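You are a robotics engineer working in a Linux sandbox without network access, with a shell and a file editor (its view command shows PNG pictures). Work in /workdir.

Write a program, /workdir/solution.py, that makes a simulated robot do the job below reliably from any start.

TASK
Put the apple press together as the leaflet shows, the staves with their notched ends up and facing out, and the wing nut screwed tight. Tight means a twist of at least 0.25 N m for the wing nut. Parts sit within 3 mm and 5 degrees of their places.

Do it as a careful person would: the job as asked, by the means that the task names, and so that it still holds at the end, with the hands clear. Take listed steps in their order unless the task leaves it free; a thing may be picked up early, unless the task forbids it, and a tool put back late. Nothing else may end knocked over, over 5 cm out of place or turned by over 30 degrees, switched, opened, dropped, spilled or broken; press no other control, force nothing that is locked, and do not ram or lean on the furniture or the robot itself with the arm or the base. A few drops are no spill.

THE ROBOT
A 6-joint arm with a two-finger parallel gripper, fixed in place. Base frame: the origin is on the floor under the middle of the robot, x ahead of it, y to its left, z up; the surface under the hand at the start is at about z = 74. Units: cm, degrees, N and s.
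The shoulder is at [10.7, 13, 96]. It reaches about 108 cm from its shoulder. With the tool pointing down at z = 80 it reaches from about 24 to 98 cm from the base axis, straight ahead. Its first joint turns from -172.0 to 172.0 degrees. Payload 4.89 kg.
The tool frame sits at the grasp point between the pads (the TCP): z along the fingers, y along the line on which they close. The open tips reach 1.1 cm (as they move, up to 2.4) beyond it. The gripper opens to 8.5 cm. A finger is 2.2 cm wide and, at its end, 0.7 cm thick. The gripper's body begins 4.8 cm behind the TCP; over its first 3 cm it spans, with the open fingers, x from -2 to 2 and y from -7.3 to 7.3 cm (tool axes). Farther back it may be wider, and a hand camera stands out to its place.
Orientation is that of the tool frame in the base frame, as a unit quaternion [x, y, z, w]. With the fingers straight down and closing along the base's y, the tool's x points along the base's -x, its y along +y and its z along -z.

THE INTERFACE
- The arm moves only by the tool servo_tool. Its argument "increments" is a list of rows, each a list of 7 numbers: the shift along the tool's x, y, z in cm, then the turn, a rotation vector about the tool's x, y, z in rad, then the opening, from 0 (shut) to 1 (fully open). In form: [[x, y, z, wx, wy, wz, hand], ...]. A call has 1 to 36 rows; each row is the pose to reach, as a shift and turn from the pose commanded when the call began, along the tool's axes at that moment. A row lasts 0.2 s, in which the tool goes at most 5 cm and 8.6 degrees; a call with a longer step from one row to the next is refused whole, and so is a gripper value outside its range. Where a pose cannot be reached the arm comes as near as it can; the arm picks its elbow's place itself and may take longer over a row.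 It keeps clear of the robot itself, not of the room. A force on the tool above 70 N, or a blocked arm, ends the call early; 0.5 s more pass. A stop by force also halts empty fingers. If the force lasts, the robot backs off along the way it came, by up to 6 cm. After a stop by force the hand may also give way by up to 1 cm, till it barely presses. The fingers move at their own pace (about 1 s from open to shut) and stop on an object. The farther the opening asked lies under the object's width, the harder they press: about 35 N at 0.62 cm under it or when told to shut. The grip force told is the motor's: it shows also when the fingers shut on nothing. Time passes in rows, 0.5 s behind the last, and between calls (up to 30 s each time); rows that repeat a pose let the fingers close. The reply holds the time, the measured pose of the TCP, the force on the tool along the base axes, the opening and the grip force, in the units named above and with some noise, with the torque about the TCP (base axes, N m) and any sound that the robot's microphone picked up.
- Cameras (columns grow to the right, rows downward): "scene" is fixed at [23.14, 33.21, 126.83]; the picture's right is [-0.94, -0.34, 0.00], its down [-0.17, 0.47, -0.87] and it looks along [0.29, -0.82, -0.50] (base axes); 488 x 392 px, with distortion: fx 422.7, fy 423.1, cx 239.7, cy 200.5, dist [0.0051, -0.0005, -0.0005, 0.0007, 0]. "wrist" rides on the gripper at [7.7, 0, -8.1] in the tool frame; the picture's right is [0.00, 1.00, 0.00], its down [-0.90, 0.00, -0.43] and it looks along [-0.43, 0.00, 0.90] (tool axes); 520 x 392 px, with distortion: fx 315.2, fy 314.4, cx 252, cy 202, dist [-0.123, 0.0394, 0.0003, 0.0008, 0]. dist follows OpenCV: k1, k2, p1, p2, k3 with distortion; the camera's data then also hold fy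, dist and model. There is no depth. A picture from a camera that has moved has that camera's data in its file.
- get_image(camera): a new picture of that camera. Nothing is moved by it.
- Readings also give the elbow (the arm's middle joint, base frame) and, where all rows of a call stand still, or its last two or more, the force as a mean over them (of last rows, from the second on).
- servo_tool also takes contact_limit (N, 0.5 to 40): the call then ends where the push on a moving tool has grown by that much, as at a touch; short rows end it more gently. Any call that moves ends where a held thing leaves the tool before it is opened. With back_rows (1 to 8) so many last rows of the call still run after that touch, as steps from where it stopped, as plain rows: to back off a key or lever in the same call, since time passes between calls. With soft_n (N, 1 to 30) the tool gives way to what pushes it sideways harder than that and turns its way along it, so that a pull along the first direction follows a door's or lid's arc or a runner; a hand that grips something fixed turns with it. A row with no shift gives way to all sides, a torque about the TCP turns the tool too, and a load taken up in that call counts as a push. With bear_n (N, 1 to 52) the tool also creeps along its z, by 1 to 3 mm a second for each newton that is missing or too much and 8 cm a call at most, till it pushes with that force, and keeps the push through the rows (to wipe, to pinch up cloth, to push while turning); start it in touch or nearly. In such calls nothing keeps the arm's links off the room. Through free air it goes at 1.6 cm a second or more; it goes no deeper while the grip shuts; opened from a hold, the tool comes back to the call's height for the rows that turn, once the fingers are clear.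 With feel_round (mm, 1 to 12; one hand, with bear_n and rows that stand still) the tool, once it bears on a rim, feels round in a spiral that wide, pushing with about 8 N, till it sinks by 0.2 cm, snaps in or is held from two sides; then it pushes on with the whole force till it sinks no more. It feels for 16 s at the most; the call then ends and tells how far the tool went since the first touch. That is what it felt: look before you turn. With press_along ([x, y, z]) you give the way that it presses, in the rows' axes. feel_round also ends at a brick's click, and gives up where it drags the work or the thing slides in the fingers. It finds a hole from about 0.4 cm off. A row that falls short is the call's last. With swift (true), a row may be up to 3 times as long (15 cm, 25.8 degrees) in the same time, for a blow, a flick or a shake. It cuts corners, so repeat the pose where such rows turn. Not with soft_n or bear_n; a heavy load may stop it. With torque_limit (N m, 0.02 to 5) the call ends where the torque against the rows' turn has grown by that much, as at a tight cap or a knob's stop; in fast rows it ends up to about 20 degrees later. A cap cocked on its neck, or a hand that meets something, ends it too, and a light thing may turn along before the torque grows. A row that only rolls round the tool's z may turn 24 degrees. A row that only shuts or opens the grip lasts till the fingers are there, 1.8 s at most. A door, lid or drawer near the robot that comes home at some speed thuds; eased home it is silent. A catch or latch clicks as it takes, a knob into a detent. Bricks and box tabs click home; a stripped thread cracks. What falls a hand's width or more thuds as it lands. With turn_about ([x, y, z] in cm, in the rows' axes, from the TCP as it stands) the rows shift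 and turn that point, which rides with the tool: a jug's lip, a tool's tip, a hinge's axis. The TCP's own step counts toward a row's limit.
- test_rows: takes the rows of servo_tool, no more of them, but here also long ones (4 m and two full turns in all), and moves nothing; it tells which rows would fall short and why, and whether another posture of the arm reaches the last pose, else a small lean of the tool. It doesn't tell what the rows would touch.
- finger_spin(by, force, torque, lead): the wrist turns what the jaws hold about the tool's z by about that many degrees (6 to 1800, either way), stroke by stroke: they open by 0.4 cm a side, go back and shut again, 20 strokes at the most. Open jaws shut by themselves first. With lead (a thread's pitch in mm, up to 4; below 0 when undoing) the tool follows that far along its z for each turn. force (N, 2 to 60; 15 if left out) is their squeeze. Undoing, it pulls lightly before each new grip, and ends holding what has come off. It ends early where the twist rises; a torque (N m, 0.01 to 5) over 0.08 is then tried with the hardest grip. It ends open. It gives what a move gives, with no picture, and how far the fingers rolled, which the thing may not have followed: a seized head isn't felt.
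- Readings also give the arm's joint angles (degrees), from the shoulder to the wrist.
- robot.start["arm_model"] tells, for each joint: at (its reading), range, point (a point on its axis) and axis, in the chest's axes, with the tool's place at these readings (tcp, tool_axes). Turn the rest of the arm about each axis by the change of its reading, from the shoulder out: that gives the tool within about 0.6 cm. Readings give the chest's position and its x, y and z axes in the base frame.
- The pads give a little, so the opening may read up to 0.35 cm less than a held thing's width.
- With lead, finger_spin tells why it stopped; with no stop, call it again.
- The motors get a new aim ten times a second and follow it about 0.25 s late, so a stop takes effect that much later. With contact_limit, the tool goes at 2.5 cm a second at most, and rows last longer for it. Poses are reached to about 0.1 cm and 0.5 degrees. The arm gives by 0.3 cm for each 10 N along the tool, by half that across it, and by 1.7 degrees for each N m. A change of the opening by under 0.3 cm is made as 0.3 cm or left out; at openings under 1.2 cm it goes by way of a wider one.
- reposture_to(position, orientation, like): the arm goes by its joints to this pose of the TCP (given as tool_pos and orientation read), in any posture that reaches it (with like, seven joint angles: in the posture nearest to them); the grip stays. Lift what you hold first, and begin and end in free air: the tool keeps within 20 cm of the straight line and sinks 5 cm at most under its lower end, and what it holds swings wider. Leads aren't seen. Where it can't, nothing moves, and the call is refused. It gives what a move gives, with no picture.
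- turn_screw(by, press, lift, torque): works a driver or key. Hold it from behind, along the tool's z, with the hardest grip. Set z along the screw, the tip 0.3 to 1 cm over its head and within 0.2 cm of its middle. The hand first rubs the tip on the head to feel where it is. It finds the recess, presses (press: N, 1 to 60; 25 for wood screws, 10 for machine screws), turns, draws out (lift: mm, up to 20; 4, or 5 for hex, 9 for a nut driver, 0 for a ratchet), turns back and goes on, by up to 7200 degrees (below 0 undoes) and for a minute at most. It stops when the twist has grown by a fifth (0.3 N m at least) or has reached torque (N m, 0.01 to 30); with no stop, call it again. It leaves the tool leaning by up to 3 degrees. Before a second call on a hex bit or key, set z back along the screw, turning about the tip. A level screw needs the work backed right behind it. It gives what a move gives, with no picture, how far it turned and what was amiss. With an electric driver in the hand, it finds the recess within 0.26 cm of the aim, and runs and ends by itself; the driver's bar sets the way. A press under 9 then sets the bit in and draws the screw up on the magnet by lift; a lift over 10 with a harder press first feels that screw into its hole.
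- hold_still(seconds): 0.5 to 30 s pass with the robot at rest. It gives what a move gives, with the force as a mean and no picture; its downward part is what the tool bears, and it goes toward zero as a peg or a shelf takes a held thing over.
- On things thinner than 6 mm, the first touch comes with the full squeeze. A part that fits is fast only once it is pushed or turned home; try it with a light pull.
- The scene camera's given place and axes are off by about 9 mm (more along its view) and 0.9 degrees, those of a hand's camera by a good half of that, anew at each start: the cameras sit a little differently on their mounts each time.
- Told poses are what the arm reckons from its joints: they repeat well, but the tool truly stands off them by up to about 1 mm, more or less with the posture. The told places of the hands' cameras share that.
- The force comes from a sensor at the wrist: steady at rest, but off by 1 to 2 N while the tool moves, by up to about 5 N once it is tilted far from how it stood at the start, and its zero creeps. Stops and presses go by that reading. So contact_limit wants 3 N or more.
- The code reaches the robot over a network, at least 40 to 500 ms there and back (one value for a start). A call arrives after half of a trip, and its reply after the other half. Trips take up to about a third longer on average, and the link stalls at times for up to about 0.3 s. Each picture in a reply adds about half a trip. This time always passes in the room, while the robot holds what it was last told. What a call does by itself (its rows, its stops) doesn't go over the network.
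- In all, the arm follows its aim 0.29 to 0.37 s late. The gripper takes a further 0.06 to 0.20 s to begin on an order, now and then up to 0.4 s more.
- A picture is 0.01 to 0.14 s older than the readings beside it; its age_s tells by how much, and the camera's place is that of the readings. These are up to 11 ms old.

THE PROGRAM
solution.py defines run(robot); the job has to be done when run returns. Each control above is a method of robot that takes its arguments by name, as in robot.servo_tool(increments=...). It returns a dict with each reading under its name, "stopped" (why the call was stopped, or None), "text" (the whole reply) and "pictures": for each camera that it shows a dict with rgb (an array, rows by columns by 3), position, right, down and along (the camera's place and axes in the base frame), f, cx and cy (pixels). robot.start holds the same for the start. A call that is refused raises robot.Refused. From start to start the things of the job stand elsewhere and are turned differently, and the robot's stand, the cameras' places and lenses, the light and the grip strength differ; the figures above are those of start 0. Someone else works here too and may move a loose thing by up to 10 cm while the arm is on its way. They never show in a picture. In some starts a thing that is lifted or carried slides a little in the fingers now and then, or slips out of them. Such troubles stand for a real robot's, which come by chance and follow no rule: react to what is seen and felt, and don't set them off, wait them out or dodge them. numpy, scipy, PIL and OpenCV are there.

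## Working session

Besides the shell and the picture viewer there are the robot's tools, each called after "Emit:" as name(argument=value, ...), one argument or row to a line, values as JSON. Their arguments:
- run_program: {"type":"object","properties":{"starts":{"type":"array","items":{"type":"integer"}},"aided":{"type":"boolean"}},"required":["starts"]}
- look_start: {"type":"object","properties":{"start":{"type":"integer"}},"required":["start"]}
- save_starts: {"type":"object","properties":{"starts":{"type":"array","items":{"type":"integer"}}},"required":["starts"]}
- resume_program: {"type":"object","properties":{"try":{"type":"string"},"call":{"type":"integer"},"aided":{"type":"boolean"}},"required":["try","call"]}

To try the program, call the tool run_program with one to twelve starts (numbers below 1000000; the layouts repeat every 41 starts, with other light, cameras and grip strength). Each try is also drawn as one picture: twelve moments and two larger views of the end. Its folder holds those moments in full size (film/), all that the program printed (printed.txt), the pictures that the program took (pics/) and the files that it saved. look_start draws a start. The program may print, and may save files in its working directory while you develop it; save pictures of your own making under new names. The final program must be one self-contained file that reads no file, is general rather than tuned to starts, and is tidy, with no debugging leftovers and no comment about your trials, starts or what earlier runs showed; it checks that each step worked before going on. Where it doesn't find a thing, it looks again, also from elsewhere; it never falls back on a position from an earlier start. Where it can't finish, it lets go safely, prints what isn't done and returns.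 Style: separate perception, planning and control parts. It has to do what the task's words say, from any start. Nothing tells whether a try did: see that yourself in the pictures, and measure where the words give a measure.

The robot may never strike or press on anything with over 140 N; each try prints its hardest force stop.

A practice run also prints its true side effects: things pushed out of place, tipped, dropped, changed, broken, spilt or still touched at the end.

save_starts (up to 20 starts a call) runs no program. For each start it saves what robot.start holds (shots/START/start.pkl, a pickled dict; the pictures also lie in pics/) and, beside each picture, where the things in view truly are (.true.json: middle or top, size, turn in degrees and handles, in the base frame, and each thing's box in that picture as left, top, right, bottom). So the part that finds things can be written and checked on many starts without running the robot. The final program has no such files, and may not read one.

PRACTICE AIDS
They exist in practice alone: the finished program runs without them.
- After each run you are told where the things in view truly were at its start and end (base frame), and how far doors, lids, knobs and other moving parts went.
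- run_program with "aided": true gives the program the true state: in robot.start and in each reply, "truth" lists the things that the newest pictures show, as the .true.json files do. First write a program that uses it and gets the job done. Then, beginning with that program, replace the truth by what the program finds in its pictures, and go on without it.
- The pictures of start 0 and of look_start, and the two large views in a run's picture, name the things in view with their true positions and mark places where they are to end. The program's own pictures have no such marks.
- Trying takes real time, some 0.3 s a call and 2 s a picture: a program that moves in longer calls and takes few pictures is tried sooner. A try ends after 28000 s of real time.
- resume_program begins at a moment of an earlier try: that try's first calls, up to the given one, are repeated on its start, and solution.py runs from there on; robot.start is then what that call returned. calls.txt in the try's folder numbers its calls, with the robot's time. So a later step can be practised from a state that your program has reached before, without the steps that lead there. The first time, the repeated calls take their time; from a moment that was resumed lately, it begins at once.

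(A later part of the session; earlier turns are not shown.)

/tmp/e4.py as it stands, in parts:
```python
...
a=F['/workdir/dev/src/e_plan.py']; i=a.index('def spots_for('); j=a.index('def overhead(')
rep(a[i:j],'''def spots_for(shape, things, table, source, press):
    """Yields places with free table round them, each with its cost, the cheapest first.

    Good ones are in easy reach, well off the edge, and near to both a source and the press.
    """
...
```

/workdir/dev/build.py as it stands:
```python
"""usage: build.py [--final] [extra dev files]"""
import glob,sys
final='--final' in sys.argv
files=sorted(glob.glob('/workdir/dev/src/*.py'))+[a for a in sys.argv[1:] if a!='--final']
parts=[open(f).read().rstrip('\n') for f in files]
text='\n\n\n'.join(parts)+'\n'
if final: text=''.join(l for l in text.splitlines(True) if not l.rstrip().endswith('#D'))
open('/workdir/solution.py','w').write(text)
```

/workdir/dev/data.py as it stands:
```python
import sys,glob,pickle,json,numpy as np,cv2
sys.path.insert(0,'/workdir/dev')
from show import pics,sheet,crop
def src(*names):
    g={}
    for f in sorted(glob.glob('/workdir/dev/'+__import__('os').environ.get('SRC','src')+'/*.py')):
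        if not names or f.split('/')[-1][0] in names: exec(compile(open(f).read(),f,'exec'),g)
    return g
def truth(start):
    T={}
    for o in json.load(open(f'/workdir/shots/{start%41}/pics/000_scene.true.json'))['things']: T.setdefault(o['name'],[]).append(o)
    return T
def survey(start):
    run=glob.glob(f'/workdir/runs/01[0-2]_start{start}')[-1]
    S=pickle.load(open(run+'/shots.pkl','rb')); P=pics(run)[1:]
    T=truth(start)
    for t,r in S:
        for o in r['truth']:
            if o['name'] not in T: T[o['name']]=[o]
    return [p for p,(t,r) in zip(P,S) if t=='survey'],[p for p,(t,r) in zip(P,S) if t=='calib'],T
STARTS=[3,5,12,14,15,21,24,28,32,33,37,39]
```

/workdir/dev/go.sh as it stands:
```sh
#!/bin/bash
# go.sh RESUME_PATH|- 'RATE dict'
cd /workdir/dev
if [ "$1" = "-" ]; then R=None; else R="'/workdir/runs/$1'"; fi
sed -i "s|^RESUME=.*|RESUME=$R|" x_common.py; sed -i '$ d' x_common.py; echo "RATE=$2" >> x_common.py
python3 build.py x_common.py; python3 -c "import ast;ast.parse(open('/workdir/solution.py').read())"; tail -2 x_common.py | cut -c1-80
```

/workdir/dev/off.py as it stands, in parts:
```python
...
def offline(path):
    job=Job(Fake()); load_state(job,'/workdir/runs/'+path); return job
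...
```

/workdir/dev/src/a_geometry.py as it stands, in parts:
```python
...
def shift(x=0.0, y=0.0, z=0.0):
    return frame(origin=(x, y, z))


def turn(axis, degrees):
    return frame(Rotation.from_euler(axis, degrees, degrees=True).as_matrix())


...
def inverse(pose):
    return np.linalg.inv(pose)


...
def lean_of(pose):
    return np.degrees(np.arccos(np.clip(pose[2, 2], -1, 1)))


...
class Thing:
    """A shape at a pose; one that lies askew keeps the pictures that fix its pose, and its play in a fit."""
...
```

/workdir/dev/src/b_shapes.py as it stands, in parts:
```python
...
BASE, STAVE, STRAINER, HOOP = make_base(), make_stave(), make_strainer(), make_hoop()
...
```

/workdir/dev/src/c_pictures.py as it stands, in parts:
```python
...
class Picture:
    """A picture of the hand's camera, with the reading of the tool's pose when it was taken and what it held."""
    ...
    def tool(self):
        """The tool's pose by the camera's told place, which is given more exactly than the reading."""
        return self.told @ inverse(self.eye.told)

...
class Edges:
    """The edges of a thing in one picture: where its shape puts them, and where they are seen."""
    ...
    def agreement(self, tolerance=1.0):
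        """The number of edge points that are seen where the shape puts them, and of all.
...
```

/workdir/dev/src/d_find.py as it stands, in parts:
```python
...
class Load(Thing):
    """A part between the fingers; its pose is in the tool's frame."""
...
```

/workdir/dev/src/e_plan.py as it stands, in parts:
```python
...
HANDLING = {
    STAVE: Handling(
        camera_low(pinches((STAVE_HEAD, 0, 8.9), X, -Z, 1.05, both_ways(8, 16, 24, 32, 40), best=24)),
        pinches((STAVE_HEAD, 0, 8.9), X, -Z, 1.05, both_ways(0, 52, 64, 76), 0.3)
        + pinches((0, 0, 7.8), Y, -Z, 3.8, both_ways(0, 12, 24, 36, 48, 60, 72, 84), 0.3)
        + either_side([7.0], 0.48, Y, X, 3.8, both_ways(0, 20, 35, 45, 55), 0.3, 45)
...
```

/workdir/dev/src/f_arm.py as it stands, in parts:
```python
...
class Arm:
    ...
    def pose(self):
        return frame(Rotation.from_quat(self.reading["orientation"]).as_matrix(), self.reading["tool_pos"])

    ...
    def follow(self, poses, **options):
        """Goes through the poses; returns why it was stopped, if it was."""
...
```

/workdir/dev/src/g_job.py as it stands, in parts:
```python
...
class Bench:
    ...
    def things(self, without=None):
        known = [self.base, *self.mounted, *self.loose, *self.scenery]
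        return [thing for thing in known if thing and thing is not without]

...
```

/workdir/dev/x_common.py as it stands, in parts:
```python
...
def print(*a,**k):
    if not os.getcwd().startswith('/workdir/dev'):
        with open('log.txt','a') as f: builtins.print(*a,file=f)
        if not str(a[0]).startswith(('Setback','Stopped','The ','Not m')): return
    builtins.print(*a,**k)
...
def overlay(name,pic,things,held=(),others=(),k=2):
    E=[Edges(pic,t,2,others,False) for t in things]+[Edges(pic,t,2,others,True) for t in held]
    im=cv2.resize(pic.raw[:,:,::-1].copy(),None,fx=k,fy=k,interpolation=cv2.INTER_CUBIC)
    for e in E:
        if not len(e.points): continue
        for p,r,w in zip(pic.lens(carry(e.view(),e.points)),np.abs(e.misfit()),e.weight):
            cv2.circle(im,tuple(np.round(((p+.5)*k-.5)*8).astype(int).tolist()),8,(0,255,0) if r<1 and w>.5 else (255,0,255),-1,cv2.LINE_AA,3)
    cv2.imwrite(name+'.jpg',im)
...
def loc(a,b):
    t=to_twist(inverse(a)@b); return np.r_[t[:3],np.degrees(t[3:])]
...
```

View /workdir/v/a.png

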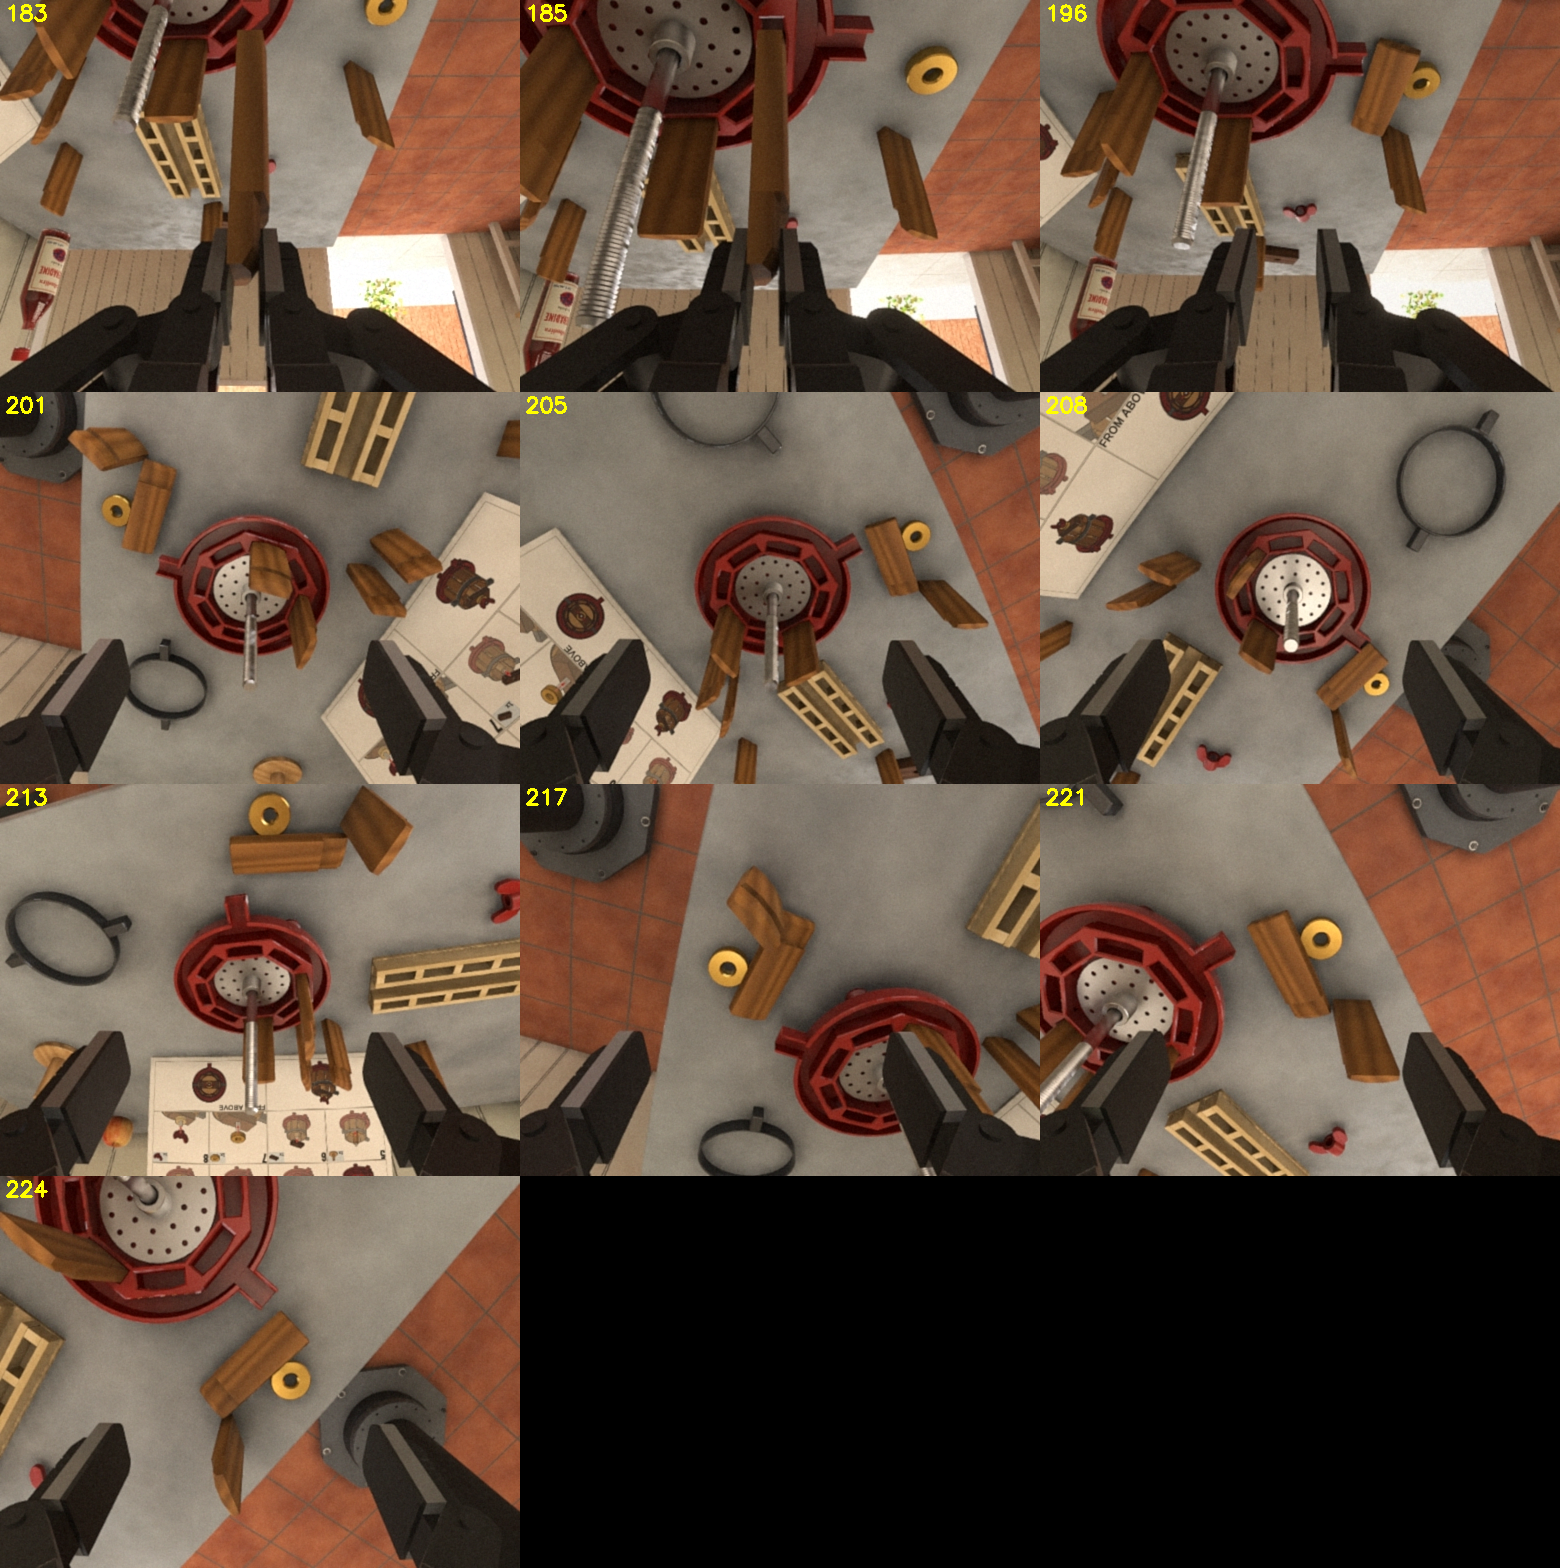

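```bash
cd /workdir; python3 -c "
import cv2,numpy as np
d='runs/081_start500000/pics/'
ims=[cv2.resize(cv2.imread(d+'%03d_wrist.png'%n)[0:310,205:295],None,fx=3,fy=3,interpolation=cv2.INTER_CUBIC) for n in (100,110,124,134,149,185)]
im=np.hstack(ims); im=np.clip((im/255.)**0.7*255,0,255).astype(np.uint8)
cv2.imwrite('v/a.png',im)"; cat dev/src/c_pictures.py | sed -n 235,290p; grep -n -A62 "^class Load" dev/src/d_find.py
```

```text
        return np.c_[local, np.cross(self.points, local)], -np.c_[slope, np.cross(inside, slope)]

    def agreement(self, tolerance=1.0):
        """The number of edge points that are seen where the shape puts them, and of all.

        Of a held thing the long edges count for less, for they look the same when it slides.
        """
        worth = self.worth if self.held else np.ones(len(self.points))
        return ((np.abs(self.misfit()) < tolerance) * self.weight) @ worth, worth.sum()


# How far a pose may be off in a fit: along three axes, and about them in radians.
STANDING = np.array([3.0, 3.0, 0.003, 0.0005, 0.0005, 0.5])
UNMOVED = np.array([0.15, 0.15, 0.003, 0.0005, 0.0005, 0.02])
ON_SPINDLE = np.array([0.1, 0.1, 0.003, 0.0005, 0.0005, 0.2])
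ANY_WAY = np.array([2.0, 2.0, 2.0, 0.3, 0.3, 0.3])
MOUNT_PLAY = np.array([0.5, 0.5, 0.5, 0.012, 0.012, 0.012])
EDGE_NOISE = 1.0


def fit(thing, pictures, play=STANDING, reaches=(8, 4, 2.5, 2), others=(), held=False, pivot=None, calibrate=False):
    """Moves the thing until its edges lie on those in the pictures.

    play is how far it may be off along and about the axes that its pose is given in (turning
    about pivot); with calibrate the camera's mount is found as well.  Returns the share of its
    edges that is then seen in place.
    """
    eye, prior = pictures[0].eye, thing.pose.copy()
    axes = np.kron(np.eye(4), prior[:3, :3])
    axes[6:, 6:] = np.eye(6)
    axes[:3, 3:6] = prior[:3, :3] @ np.cross(thing.shape.middle if pivot is None else pivot, np.eye(3))
    firmness = axes.T @ np.diag(1 / np.r_[play, MOUNT_PLAY if calibrate else np.full(6, 1e-6)] ** 2) @ axes
    for reach in reaches:
        found = [Edges(picture, thing, reach, others, held) for picture in pictures]
        found = [edges for edges in found if len(edges.points)]
        marks = [Edges(picture, Thing(PAD_MARKS, np.eye(4)), reach, held=True) for picture in pictures[:3 * calibrate]]
        for scale in (0.5 * reach, 0.35 * reach, 0.25 * reach):
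            off = np.r_[to_twist(inverse(prior) @ thing.pose), to_twist(inverse(eye.told) @ eye.mount) * calibrate]
            normal, right = firmness, firmness @ off
            for edges in found + marks:
                misfit, slopes = edges.misfit(), np.hstack(edges.slopes())
                slopes[:, :6] *= edges.thing is thing
                weight = edges.weight * edges.worth / (1 + (misfit / scale) ** 2) ** 2 / EDGE_NOISE ** 2
                normal = normal + slopes.T @ (slopes * weight[:, None])
                right = right + slopes.T @ (misfit * weight)
            change = -np.linalg.solve(normal, right)
            thing.pose = thing.pose @ from_twist(change[:6])
            if calibrate:
                eye.mount = eye.mount @ from_twist(change[6:])
    good, total = np.sum([edges.agreement() for edges in found] + [(0, 0)], axis=0)
    return good / max(total, 25)

299:class Load(Thing):
300-    """A part between the fingers; its pose is in the tool's frame."""
301-
302-    def __init__(self, shape, pose, width):
303-        super().__init__(shape, pose)
304-        self.width = width
305-
306-    def turn_round(self, picture, others):
307-        """Turns a stave that is held by its head round, if that is what the picture shows; returns whether it is."""
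308-        other = self.pose @ shift(STAVE_HEAD) @ turn("z", 180) @ shift(-STAVE_HEAD)
309-        shares = [fit(Thing(STAVE, pose), [picture], FAST, (3, 2), others, held=True) for pose in (self.pose, other)]
310-        if shares[1] > max(shares[0] + 0.1, 0.35):
311-            self.pose = other
312-        return self.pose is other
313-
314-    def follow(self, picture, others, doubt=1.0):
315-        """Follows the part if it has slid down or swung between the pads; returns the share of it that is seen.
316-
317-        The fit is less exact than the pose known from the grasp, so a change has to be clear, by the doubt.
318-        """
319-        down = -picture.tool[2, :3] * [1, 0, 1]
320-
321-        def sight(depth, angle, play, reaches):
322-            seen = Thing(self.shape, shift(*depth * down) @ turn("y", angle) @ self.pose)
323-            return fit(seen, [picture], play, reaches, others, held=True, pivot=inverse(self.pose)[:3, 3]), seen
324-
325-        options = [(sight(0, 0, FAST, (3, 2))[0], self.pose)]
326-        for depth in np.arange(0.2, 1.7, 0.2):
327-            share, seen = sight(depth, 0, FAST, (4, 2))
328-            options.append((share - 0.05 * doubt, shift(*((seen.middle - self.middle) @ down) * down) @ self.pose))
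329-        for depth, angle in itertools.product((0, 0.5), (0, -5, 5, -12, 12)):
330-            share, seen = sight(depth, angle, SLACK, (6, 3, 2))
331-            options.append((share - 0.15 * doubt, seen.pose))
332-        share, pose = max(options, key=lambda option: option[0])
333-        log("  held %.2f %.2f %.2f" % (options[0][0], max(o[0] for o in options[1:9]), max(o[0] for o in options[9:])), loc(self.pose, pose))  #D
334-        self.pose = pose
335-        overlay("%04d_held" % picture.time, picture, [], [self], others)  #D
336-        return share
337-
338-
339-def table_in(pictures):
340-    """The upright prism over the table's top."""
341-    volume = Volume(pictures, *AREA, layers=np.ones(1), cell=2.0)
342-    bare = volume.votes(lambda picture: cv2.blur(picture.map("table"), (5, 5)))[0] > 0.6
343-    patches = ndimage.label(ndimage.binary_opening(bare, np.ones((3, 3))))[0]
344-    top = volume.points[patches == np.bincount(patches[patches > 0], minlength=2).argmax()]
345-    return Solid(np.r_[top - 50 * UP, top + 50 * UP])
346-
347-
348-class Clutter:
349-    """Whatever else stands on the table or behind it: the space that no picture shows as empty or as a known thing."""
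350-
351-    def __init__(self, pictures, known, table):
352-        self.cell, heights = 2.0, np.arange(1.0, 40, 2.0)
353-        volume = Volume(pictures, *AREA, layers=heights, cell=self.cell)
354-
355-        def unexplained(picture):
356-            mask = picture.map("empty").copy()
357-            for thing in known:
358-                picture.paint(thing.shape, thing.pose, mask)
359-            return 1 - cv2.dilate(cv2.blur(mask, (3, 3)), np.ones((7, 7), np.uint8))
360-
361-        empty = volume.votes(lambda picture: cv2.blur(picture.map("empty"), (7, 7))) > 0.8
```

View /workdir/v/a.png

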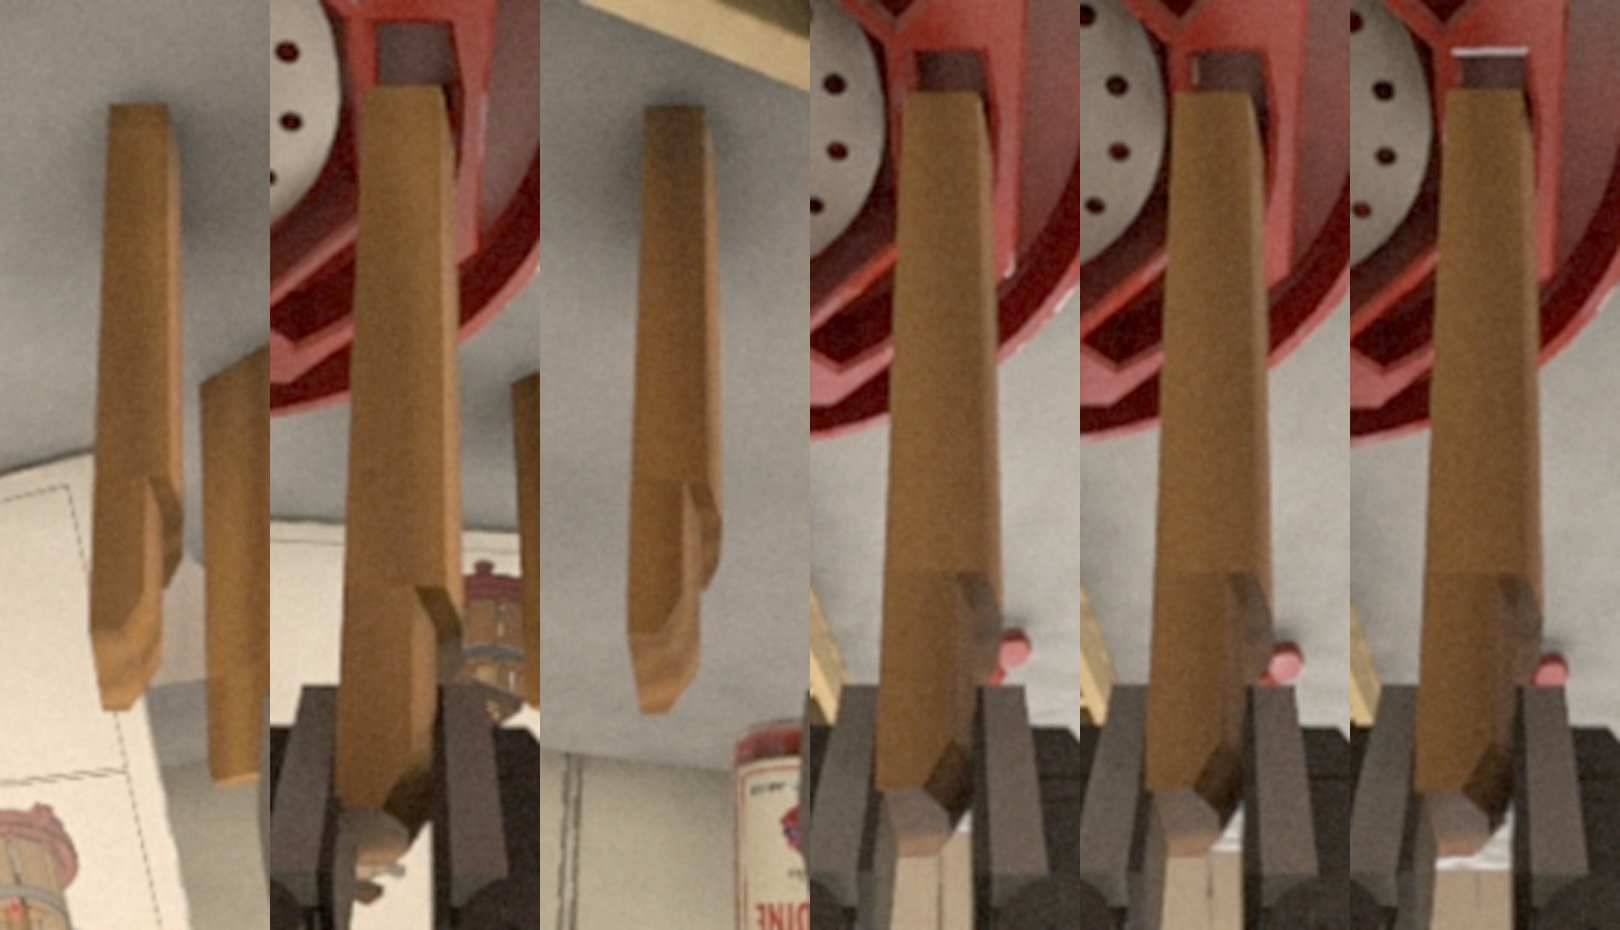

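```bash
cd /workdir/dev; ./go.sh - "{'until':4,'*':0}"
```

```text
    if rng.random()<RATE.get(a.load.shape.name,RATE['*']): FUSE[:]=int(rng.integ
RATE={'until':4,'*':0}
```

Emit:
run_program(
  starts=[500000],
  aided=true,
)

```text
start 500000: the program ran to its end; ended at 359 s after 189 calls; force stops 0; side effects: none; picture: runs/082_start500000/film.png
truly, at the start (base frame, cm): press base middle [45.6, -58.5, 84.0], turned -138.0 degrees; oak stave middle [81.0, -58.6, 79.5], turned 58.0 degrees; oak stave middle [82.2, -44.5, 79.5], turned 160.0 degrees; oak stave middle [80.3, -31.8, 79.5], turned -28.0 degrees; oak stave middle [59.2, -41.8, 79.5], turned 121.0 degrees; oak stave middle [59.6, -65.2, 79.5], turned 142.0 degrees; oak stave middle [63.9, -62.6, 79.5], turned 174.0 degrees; oak stave middle [76.5, -53.6, 79.5], turned 103.0 degrees; oak stave middle [43.6, -37.9, 79.5], turned 101.0 degrees; steel strainer middle [38.3, -80.6, 75.2], turned 113.0 degrees; iron hoop middle [24.3, -68.9, 74.9], turned -129.0 degrees; beech follower middle [28.7, -99.3, 78.6], turned 119.0 degrees; pressing block middle [82.4, -24.5, 75.2], turned 113.0 degrees; brass collar middle [37.3, -43.0, 74.6], turned 8.0 degrees; wing nut middle [64.2, -34.1, 75.2], turned -32.0 degrees; stave holder middle [69.3, -45.2, 75.3], turned -135.0 degrees
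truly, at the end (base frame, cm): press base middle [45.6, -58.5, 84.0], turned -138.0 degrees; oak stave middle [81.0, -58.6, 79.5], turned 58.0 degrees; oak stave middle [46.7, -53.3, 82.5], turned 177.0 degrees; oak stave middle [50.4, -63.9, 82.5], turned 42.0 degrees; oak stave middle [59.2, -41.9, 79.5], turned 120.0 degrees; oak stave middle [59.6, -65.2, 79.5], turned 142.0 degrees; oak stave middle [63.9, -62.6, 79.5], turned 174.0 degrees; oak stave middle [40.3, -59.0, 82.5], turned -93.0 degrees; oak stave middle [43.6, -37.9, 79.5], turned 101.0 degrees; steel strainer middle [46.3, -59.3, 78.2], turned 132.0 degrees; iron hoop middle [24.3, -68.9, 74.9], turned -129.0 degrees; beech follower middle [28.7, -99.3, 78.6], turned 119.0 degrees; pressing block middle [82.4, -24.5, 75.2], turned 113.0 degrees; brass collar middle [37.3, -43.0, 74.6], turned 8.0 degrees; wing nut middle [64.2, -34.1, 75.2], turned -32.0 degrees
Setback: the strainer slipped out of the fingers
Setback: the stave slipped out of the fingers
Not mounted: stave, stave, stave, stave, stave, hoop, follower, block, collar, wing nut.
```

```bash
cd /workdir; cat dev/off.py; ls runs/082_start500000/*.pkl; cat runs/081_start500000/pics/134_wrist.json; sed -n 1,75p dev/src/c_pictures.py | grep -n -A48 "^class Eye"; grep -n -A40 "^class Picture" dev/src/c_pictures.py; grep -n -E "^(FAST|SLACK)" dev/src/*.py; grep -E "^stave|held|seat|base" runs/082_start500000/log.txt | cut -c1-150
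```

```text
from data import *
g=src(); exec(open("/workdir/dev/x_common.py").read(),g); globals().update(g)
class Fake:
    start={'orientation':[0,1,0,0],'tool_pos':[58,-5,106],'opening':8.5}
def offline(path):
    job=Job(Fake()); load_state(job,'/workdir/runs/'+path); return job
def choose(job,shape,f):
    c=job.choose([p for p in job.bench.loose if p.shape is shape],f)
    if not c: raise Setback('none')
    return c
runs/082_start500000/held_0143_2.pkl
runs/082_start500000/held_0188_3.pkl
runs/082_start500000/held_0282_5.pkl
runs/082_start500000/held_0323_6.pkl
runs/082_start500000/hunt_0117_1.pkl
runs/082_start500000/hunt_0250_4.pkl
runs/082_start500000/state_108.pkl
runs/082_start500000/state_155.pkl
runs/082_start500000/state_181.pkl
runs/082_start500000/state_37.pkl
runs/082_start500000/state_85.pkl
{"position": [33.44, -63.08, 93.46], "right": [-0.6642, 0.7475, 0.005], "down": [0.3479, 0.3032, 0.8871], "along": [0.6617, 0.5909, -0.4614], "f": 315.2, "cx": 252.0, "cy": 202.0, "fy": 314.4, "dist": [-0.123, 0.0394, 0.0003, 0.0008, 0], "model": "radial", "age_s": 0.023}41:class Eye:
42-    """What is known of the hand's camera: where it is told to sit, where it does, and what it takes for grey."""
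43-
44-    def __init__(self):
45-        self.told, self.mount, self.grey = CAMERA_MOUNT, CAMERA_MOUNT, None
46-
47-    def learn_told(self, pictures):
48-        """Takes the mount that the robot reckons with from the places told with some pictures."""
49-        offsets = [to_twist(inverse(picture.reading @ CAMERA_MOUNT) @ picture.told) for picture in pictures]
50-        self.told = self.mount = CAMERA_MOUNT @ from_twist(np.mean(offsets, 0))
51-
52-    def balance(self, pictures):
53-        pixels = np.concatenate([picture.raw[:240:3, ::3].reshape(-1, 3) for picture in pictures]).astype(float) + 1
54-        pixels = pixels[(pixels.min(1) > 0.72 * pixels.max(1)) & (pixels.max(1) > 70) & (pixels.max(1) < 245)]
55-        tint = np.log(pixels / pixels[:, 1:2])
56-        middle = np.median(tint, 0)
57-        for reach in (0.06, 0.04, 0.03, 0.03):
58-            middle = np.median(tint[np.abs(tint - middle).max(1) < reach], 0)
59-        self.grey = np.exp(middle)
60-
61-
62-class Picture:
63-    """A picture of the hand's camera, with the reading of the tool's pose when it was taken and what it held."""
64-
65-    def __init__(self, data, eye, reading, opening, load=None):
66-        self.eye, self.reading, self.opening, self.load = eye, reading, opening, load
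67-        axes = np.array([data["right"], data["down"], data["along"]], float).T
68-        self.raw, self.told = np.asarray(data["rgb"]), frame(Rotation.from_matrix(axes).as_matrix(), data["position"])
69-        self.focal = np.array([data["f"], data.get("fy", data["f"])], float)
70-        self.centre = np.array([data["cx"], data["cy"]], float)
71-        self.distortion = np.array(data.get("dist", np.zeros(5)), float)
72-        self.size = np.array(self.raw.shape[1::-1])
73-
74-    @property
75-    def tool(self):
62:class Picture:
63-    """A picture of the hand's camera, with the reading of the tool's pose when it was taken and what it held."""
64-
65-    def __init__(self, data, eye, reading, opening, load=None):
66-        self.eye, self.reading, self.opening, self.load = eye, reading, opening, load
67-        axes = np.array([data["right"], data["down"], data["along"]], float).T
68-        self.raw, self.told = np.asarray(data["rgb"]), frame(Rotation.from_matrix(axes).as_matrix(), data["position"])
69-        self.focal = np.array([data["f"], data.get("fy", data["f"])], float)
70-        self.centre = np.array([data["cx"], data["cy"]], float)
71-        self.distortion = np.array(data.get("dist", np.zeros(5)), float)
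72-        self.size = np.array(self.raw.shape[1::-1])
73-
74-    @property
75-    def tool(self):
76-        """The tool's pose by the camera's told place, which is given more exactly than the reading."""
77-        return self.told @ inverse(self.eye.told)
78-
79-    @property
80-    def camera(self):
81-        return self.tool @ self.eye.mount
82-
83-    def lens(self, points):
84-        """Pixels of points given in the camera's axes; far off for those out of view."""
85-        depth = np.maximum(points[..., 2], 1e-3)
86-        x, y = np.clip(points[..., 0] / depth, -1.6, 1.6), np.clip(points[..., 1] / depth, -1.6, 1.6)
87-        k1, k2, p1, p2, k3 = self.distortion
88-        r = x * x + y * y
89-        bulge = 1 + r * (k1 + r * (k2 + r * k3))
90-        u = x * bulge + 2 * p1 * x * y + p2 * (r + 2 * x * x)
91-        v = y * bulge + p1 * (r + 2 * y * y) + 2 * p2 * x * y
92-        return np.stack([u, v], -1) * self.focal + self.centre
93-
94-    def project(self, points):
95-        return self.lens(carry(inverse(self.camera), points))
96-
97-    def within(self, pixels, margin=2):
98-        return ((pixels > margin) & (pixels < self.size - 1 - margin)).all(-1)
99-
100-    def shows(self, pixels):
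101-        """Whether pixels lie in the picture, clear of the fingers and their load."""
102-        return self.within(pixels) & (sample(self.map("hand"), pixels) < 0.5)
dev/src/d_find.py:295:FAST = np.array([0.08, 0.06, 0.08, 0.01, 0.01, 0.01])
dev/src/d_find.py:296:SLACK = np.array([0.3, 0.06, 0.3, 0.01, 0.08, 0.01])
base 0.90
   at [ 37.99 -79.97  93.81] t 94.9 stopped in row 4: the held thing left the tool; the commanded pose is now the measured one [0.9, 0.4, -2.5] 0.0 
  held 0.88 0.09 0.73 [ 0.  0.  0. -0.  0.  0.]
  base [-0.05  0.04  0.04]
    support base 0.99 of 418
   seat 0 short 0.00 err [0.03 0.  ]
stave [ 80.31 -31.86  79.5 ] cost 0.5 True lean 40
  held 0.45 0.35 0.44 [ 0. -0.  0.  0.  0.  0.]
  base [-0.08 -0.07 -0.2 ]
    support base 1.00 of 240
  base [-0.06 -0.01 -0.27]
    support base 0.98 of 522
   seat 0 short 0.53 err [0.05 0.06]
stave [ 59.25 -41.89  79.5 ] cost 0.5 True lean 40
   at [ 57.61 -43.28  92.05] t 227.8 stopped in row 4: the held thing left the tool; the commanded pose is now the measured one [0.8, 1.2, -2.0] 0.0 
stave [ 82.23 -44.55  79.5 ] cost 0.5 True lean 40
  held 0.75 0.30 0.59 [ 0. -0. -0.  0.  0.  0.]
  base [-0.07  0.02  0.15]
    support base 1.00 of 192
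  base [-0.06  0.01 -0.02]
    support base 0.98 of 516
   seat 0 short 0.01 err [-0.03 -0.04]
stave [ 76.58 -53.7   79.5 ] cost 1.0 True lean 32
  held 0.68 0.49 0.53 [0. 0. 0. 0. 0. 0.]
  base [-0.06 -0.07 -0.15]
    support base 0.96 of 283
  base [-0.06 -0.02  0.04]
    support base 0.93 of 476
   seat 0 short 0.04 err [0.04 0.  ]
```

```bash
cd /workdir/dev; cat > t72.py <<'E'
from off import *
import json
job=offline('082_start500000/state_155.pkl'); b=job.bench; eye=job.arm.eye
def pic(run,n,opening=1.05,load=None):
    d=json.load(open(f'/workdir/runs/{run}/pics/{n:03d}_wrist.json')); d['rgb']=cv2.imread(f'/workdir/runs/{run}/pics/{n:03d}_wrist.png')[:,:,::-1].copy()
    p=Picture(d,eye,np.eye(4),opening,load); p.reading=p.tool; p.time=n; return p
if __name__=='__main__':
  R='081_start500000'
  print([ (m.shape.name,m.pose[:3,3]) for m in b.mounted])
  for n in (124,132,134,147,149,183,185): p=pic(R,n); print(n,p.tool[:3,3],180-lean_of(p.tool))
  gs=[g for g,f in zip(HANDLING[STAVE].grasps,HANDLING[STAVE].final) if f]
  for g in gs: print(180-lean_of(g.pose),g.pose[:3,3],g.pose[:3,1])
  lean=180-lean_of(pic(R,124).tool)
  for g in [g for g in gs if abs(180-lean_of(g.pose)-lean)<3]:
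    load=Load(STAVE,inverse(g.pose),1.05)
    for n,doubt in ((132,1),(147,0),(183,0)):
        p=pic(R,n,load=load); print(n,load.follow(p,b.things(),doubt), loc(inverse(g.pose),load.pose))
E
cd ../v; PYTHONPATH=../dev python3 - <<'E'
import os; os.chdir('/workdir/dev'); exec(open('t72.py').read())
E
```

```text
Traceback (most recent call last):
  File "<stdin>", line 1, in <module>
  File "<string>", line 1, in <module>
  File "/workdir/dev/off.py", line 1, in <module>
    from data import *
  File "/workdir/dev/data.py", line 1, in <module>
    import sys,glob,pickle,json,numpy as np,cv2
ModuleNotFoundError: No module named 'cv2'
```

```bash
cd /workdir/dev; python3 t72.py
```

```text
[('strainer', array([ 46.37, -59.39,  77.  ])), ('stave', array([ 50.43, -63.9 ,  77.  ])), ('stave', array([ 46.69, -53.32,  77.  ]))]
124 [ 78.94 -43.39  88.4 ] 39.80148295894324
132 [ 41.74 -55.72 100.85] 39.81288596213989
134 [ 41.7  -55.7   91.92] 36.97869891062621
147 [ 41.68 -55.69 101.31] 37.041359803610646
149 [ 41.82 -55.6   92.3 ] 35.35406981234041
183 [ 41.75 -55.5  101.62] 35.472730230285265
185 [ 41.83 -55.54  92.67] 33.87595365389626
40.0 [-0.18 -0.78 11.45] [-1. -0. -0.]
32.0 [-0.18 -0.64 11.53] [-1. -0. -0.]
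24.0 [-0.18 -0.49 11.55] [-1. -0. -0.]
16.0 [-0.18 -0.33 11.52] [-1. -0. -0.]
7.999999999999972 [-0.18 -0.17 11.44] [-1. -0. -0.]
7.999999999999972 [-0.18  0.17 11.44] [1. 0. 0.]
16.0 [-0.18  0.33 11.52] [1. 0. 0.]
24.0 [-0.18  0.49 11.55] [1. 0. 0.]
32.0 [-0.18  0.64 11.53] [1. 0. 0.]
40.0 [-0.18  0.78 11.45] [1. 0. 0.]
  held 0.07 0.15 0.14 [ 0.    0.   -0.78 -0.    0.    0.  ]
132 0.14908102185201139 [ 0.    0.   -0.78 -0.    0.    0.  ]
  held 0.13 0.07 0.29 [-0.13  1.05 -0.05  4.17  0.17  0.1 ]
147 0.29473573626498817 [-0.13  1.05 -0.84  4.17  0.17  0.1 ]
  held 0.33 0.34 0.41 [-0.05 -0.14  0.11 -1.54 -0.02 -0.02]
183 0.41305779761733974 [-0.18  0.9  -0.74  2.63  0.15  0.08]
  held 0.30 0.33 0.45 [-0.04 -0.45 -0.07 -2.01  0.22  0.  ]
132 0.4467212740767691 [-0.04 -0.45 -0.07 -2.01  0.22  0.  ]
  held 0.56 0.50 0.57 [ 0.02  0.    0.03 -0.52 -0.07 -0.02]
147 0.569222875941988 [-0.02 -0.45 -0.04 -2.53  0.16 -0.01]
  held 0.63 0.52 0.63 [ 0.  0.  0.  0. -0.  0.]
183 0.6313614338464415 [-0.02 -0.45 -0.04 -2.53  0.16 -0.01]
```

```bash
cd /workdir/dev; cat > t73.py <<'E'
from t72 import *
R='081_start500000'
g=[g for g,f in zip(HANDLING[STAVE].grasps,HANDLING[STAVE].final) if f][9]
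nom=inverse(g.pose)
for n in (107,132,183):
    p=pic(R,n,load=Load(STAVE,nom,1.05)); out=[]
    for dz in np.arange(-1.0,0.41,0.1):
      for dy in np.arange(-0.8,0.81,0.2):
        for a in np.arange(-6,6.1,1):
            pose=nom@shift(0,dy,dz+10)@turn('x',a)@shift(z=-10)
            e=Edges(p,Thing(STAVE,pose),2,b.things(),True); good,tot=e.agreement()
            out.append((good/tot,dz,dy,a,dy+10*np.sin(np.radians(a))))
    out=np.array(sorted(out,reverse=True)); print(n); print(out[:8])
    best=out[0]; pose=nom@shift(0,best[2],best[1]+10)@turn('x',best[3])@shift(z=-10)
    overlay(f'/workdir/v/o{n}a',p,[],[Thing(STAVE,nom)],b.things(),4); overlay(f'/workdir/v/o{n}b',p,[],[Thing(STAVE,pose)],b.things(),4)
cv2.imwrite('/workdir/v/a.png',np.hstack([cv2.imread(f'/workdir/v/o{n}{k}.jpg')[60:1200,870:1130] for n in (107,132,183) for k in 'ab']))
print(g.pose@np.r_[7.7,0,-8.1,1])
E
time python3 t73.py; sed -n 165,234p src/c_pictures.py
```

```text
107
[[ 0.78 -0.   -0.2   0.   -0.2 ]
 [ 0.77 -0.   -0.4   1.   -0.23]
 [ 0.69 -0.    0.2  -3.   -0.32]
 [ 0.68 -0.   -0.2  -1.   -0.37]
 [ 0.66 -0.   -0.   -1.   -0.17]
 [ 0.65 -0.1  -0.4  -1.   -0.57]
 [ 0.65 -0.2   0.2  -4.   -0.5 ]
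 [ 0.64 -0.3  -0.   -3.   -0.52]]
132
[[ 0.53 -0.6  -0.   -5.   -0.87]
 [ 0.52 -0.8  -0.   -6.   -1.05]
 [ 0.52 -0.5   0.2  -6.   -0.85]
 [ 0.51 -0.6   0.2  -6.   -0.85]
 [ 0.5  -0.1  -0.   -3.   -0.52]
 [ 0.5  -0.6  -0.2  -4.   -0.9 ]
 [ 0.49 -0.9  -0.2  -5.   -1.07]
 [ 0.49 -0.4  -0.2  -3.   -0.72]]
183
[[ 0.57  0.1   0.2  -3.   -0.32]
 [ 0.57 -0.   -0.   -2.   -0.35]
 [ 0.57 -0.3  -0.4  -1.   -0.57]
 [ 0.55 -0.7  -0.   -5.   -0.87]
 [ 0.55  0.3  -0.2   1.   -0.03]
 [ 0.54 -0.1  -0.2  -1.   -0.37]
 [ 0.53 -0.6   0.2  -6.   -0.85]
 [ 0.53 -0.5  -0.2  -3.   -0.72]]
[-0.18 11.88 12.71  1.  ]
        spacing = 3.0 * np.linalg.norm(eye - thing.shape.middle) / picture.focal[0]
        points, tangent, outward, kind = thing.shape.edges(eye, spacing)
        pixels = picture.lens(carry(view, points))
        along = picture.lens(carry(view, points + 0.01 * unit(tangent))) - pixels
        keep = picture.within(pixels, 4) & (np.linalg.norm(along, axis=1) > 1e-3)
        along = along / np.maximum(np.linalg.norm(along, axis=1, keepdims=True), 1e-9)
        normal = along[:, ::-1] * [1, -1]
        out = picture.lens(carry(view, points + 0.01 * unit(outward))) - pixels
        normal *= np.where((normal * out).sum(1) < 0, -1, 1)[:, None]
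        if not held:
            keep &= picture.shows(pixels)
        elif thing.shape is not PAD_MARKS:
            keep &= (sample(picture.map("fingers"), pixels) < 0.5) | (kind == CREASE)
        world = picture.camera @ view
        for other in others:
            if other is not thing and keep.any():
                relative = inverse(other.pose) @ world
                keep[keep] = ~other.shape.hides(carry(relative, eye), carry(relative, points[keep]), 0.05)
        self.points, self.normal, self.kind = points[keep], normal[keep], kind[keep, None]
        self.worth = np.minimum(1, LONG_EDGE * spacing / np.linalg.norm(tangent[keep], axis=1))
        self.seen, self.weight = self.search(pixels[keep], along[keep], reach)

    def view(self):
        """The thing's pose in the camera's axes; a held thing's pose is in the tool's frame."""
        camera = self.picture.eye.mount if self.held else self.picture.camera
        return inverse(camera) @ self.thing.pose

    def search(self, pixels, along, reach):
        """Looks across each expected edge for a change of colour of the right kind."""
        if not len(pixels):
            return pixels, np.zeros(0)
        offsets = np.arange(-reach - 2, reach + 2.01, 0.5)
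        lines = pixels[:, None] + offsets[:, None] * self.normal[:, None]
        picture, colour = self.picture, self.thing.shape.colour
        rgb = sum(sample(picture.map("rgb"), lines + side * along[:, None]) for side in (-0.7, 0.7)) / 2
        slope = (rgb[:, 2:] - rgb[:, :-2])[:, 3:-3]
        strength = np.linalg.norm(slope, axis=2)
        score = np.where(self.kind == CREASE, strength, np.maximum(-slope @ [0.7, 0.5, 0.3], 0))
        if (self.kind == OUTLINE).any():
            belongs = sample(picture.map(colour), lines)
            leaves = np.clip(belongs[:, :-8] - belongs[:, 8:], 0, 1)
            outline = strength * leaves
            if colour == "iron":
                outline = np.maximum(outline, slope.mean(2))
            if colour == "brass" and self.held:
                outline = strength
            score = np.where(self.kind == OUTLINE, outline, score)
        strength = np.where(self.kind == SHADE, score, strength)
        peak = np.zeros(score.shape, bool)
        peak[:, 1:-1] = (strength[:, 1:-1] >= strength[:, :-2]) & (strength[:, 1:-1] > strength[:, 2:])
        offsets = offsets[4:-4]
        rank = np.sqrt(score) * peak * np.exp(-0.5 * (offsets / (0.8 * reach)) ** 2)
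        best = np.clip(rank.argmax(1), 1, len(offsets) - 2)
        rows = np.arange(len(best))
        before, at, after = (strength[rows, best + k] for k in (-1, 0, 1))
        finer = np.clip(0.5 * (before - after) / np.minimum(before - 2 * at + after, -1e-6), -0.5, 0.5)
        weight = step(score[rows, best] * peak[rows, best], 0.06, 0.06)
        return pixels + (offsets[best] + 0.5 * finer)[:, None] * self.normal, weight

    def misfit(self):
        return ((self.picture.lens(carry(self.view(), self.points)) - self.seen) * self.normal).sum(1)

    def slopes(self):
        """How the misfit changes with a twist of the thing and with one of the camera."""
        view = self.view()
        inside = carry(view, self.points)
        at = self.picture.lens(inside)
        slope = np.stack([((self.picture.lens(inside + 1e-3 * axis) - at) * self.normal).sum(1) / 1e-3
                          for axis in np.eye(3)], 1)
        local = slope @ view[:3, :3]
real	0m24.338s
user	0m24.416s
sys	0m0.108s
```

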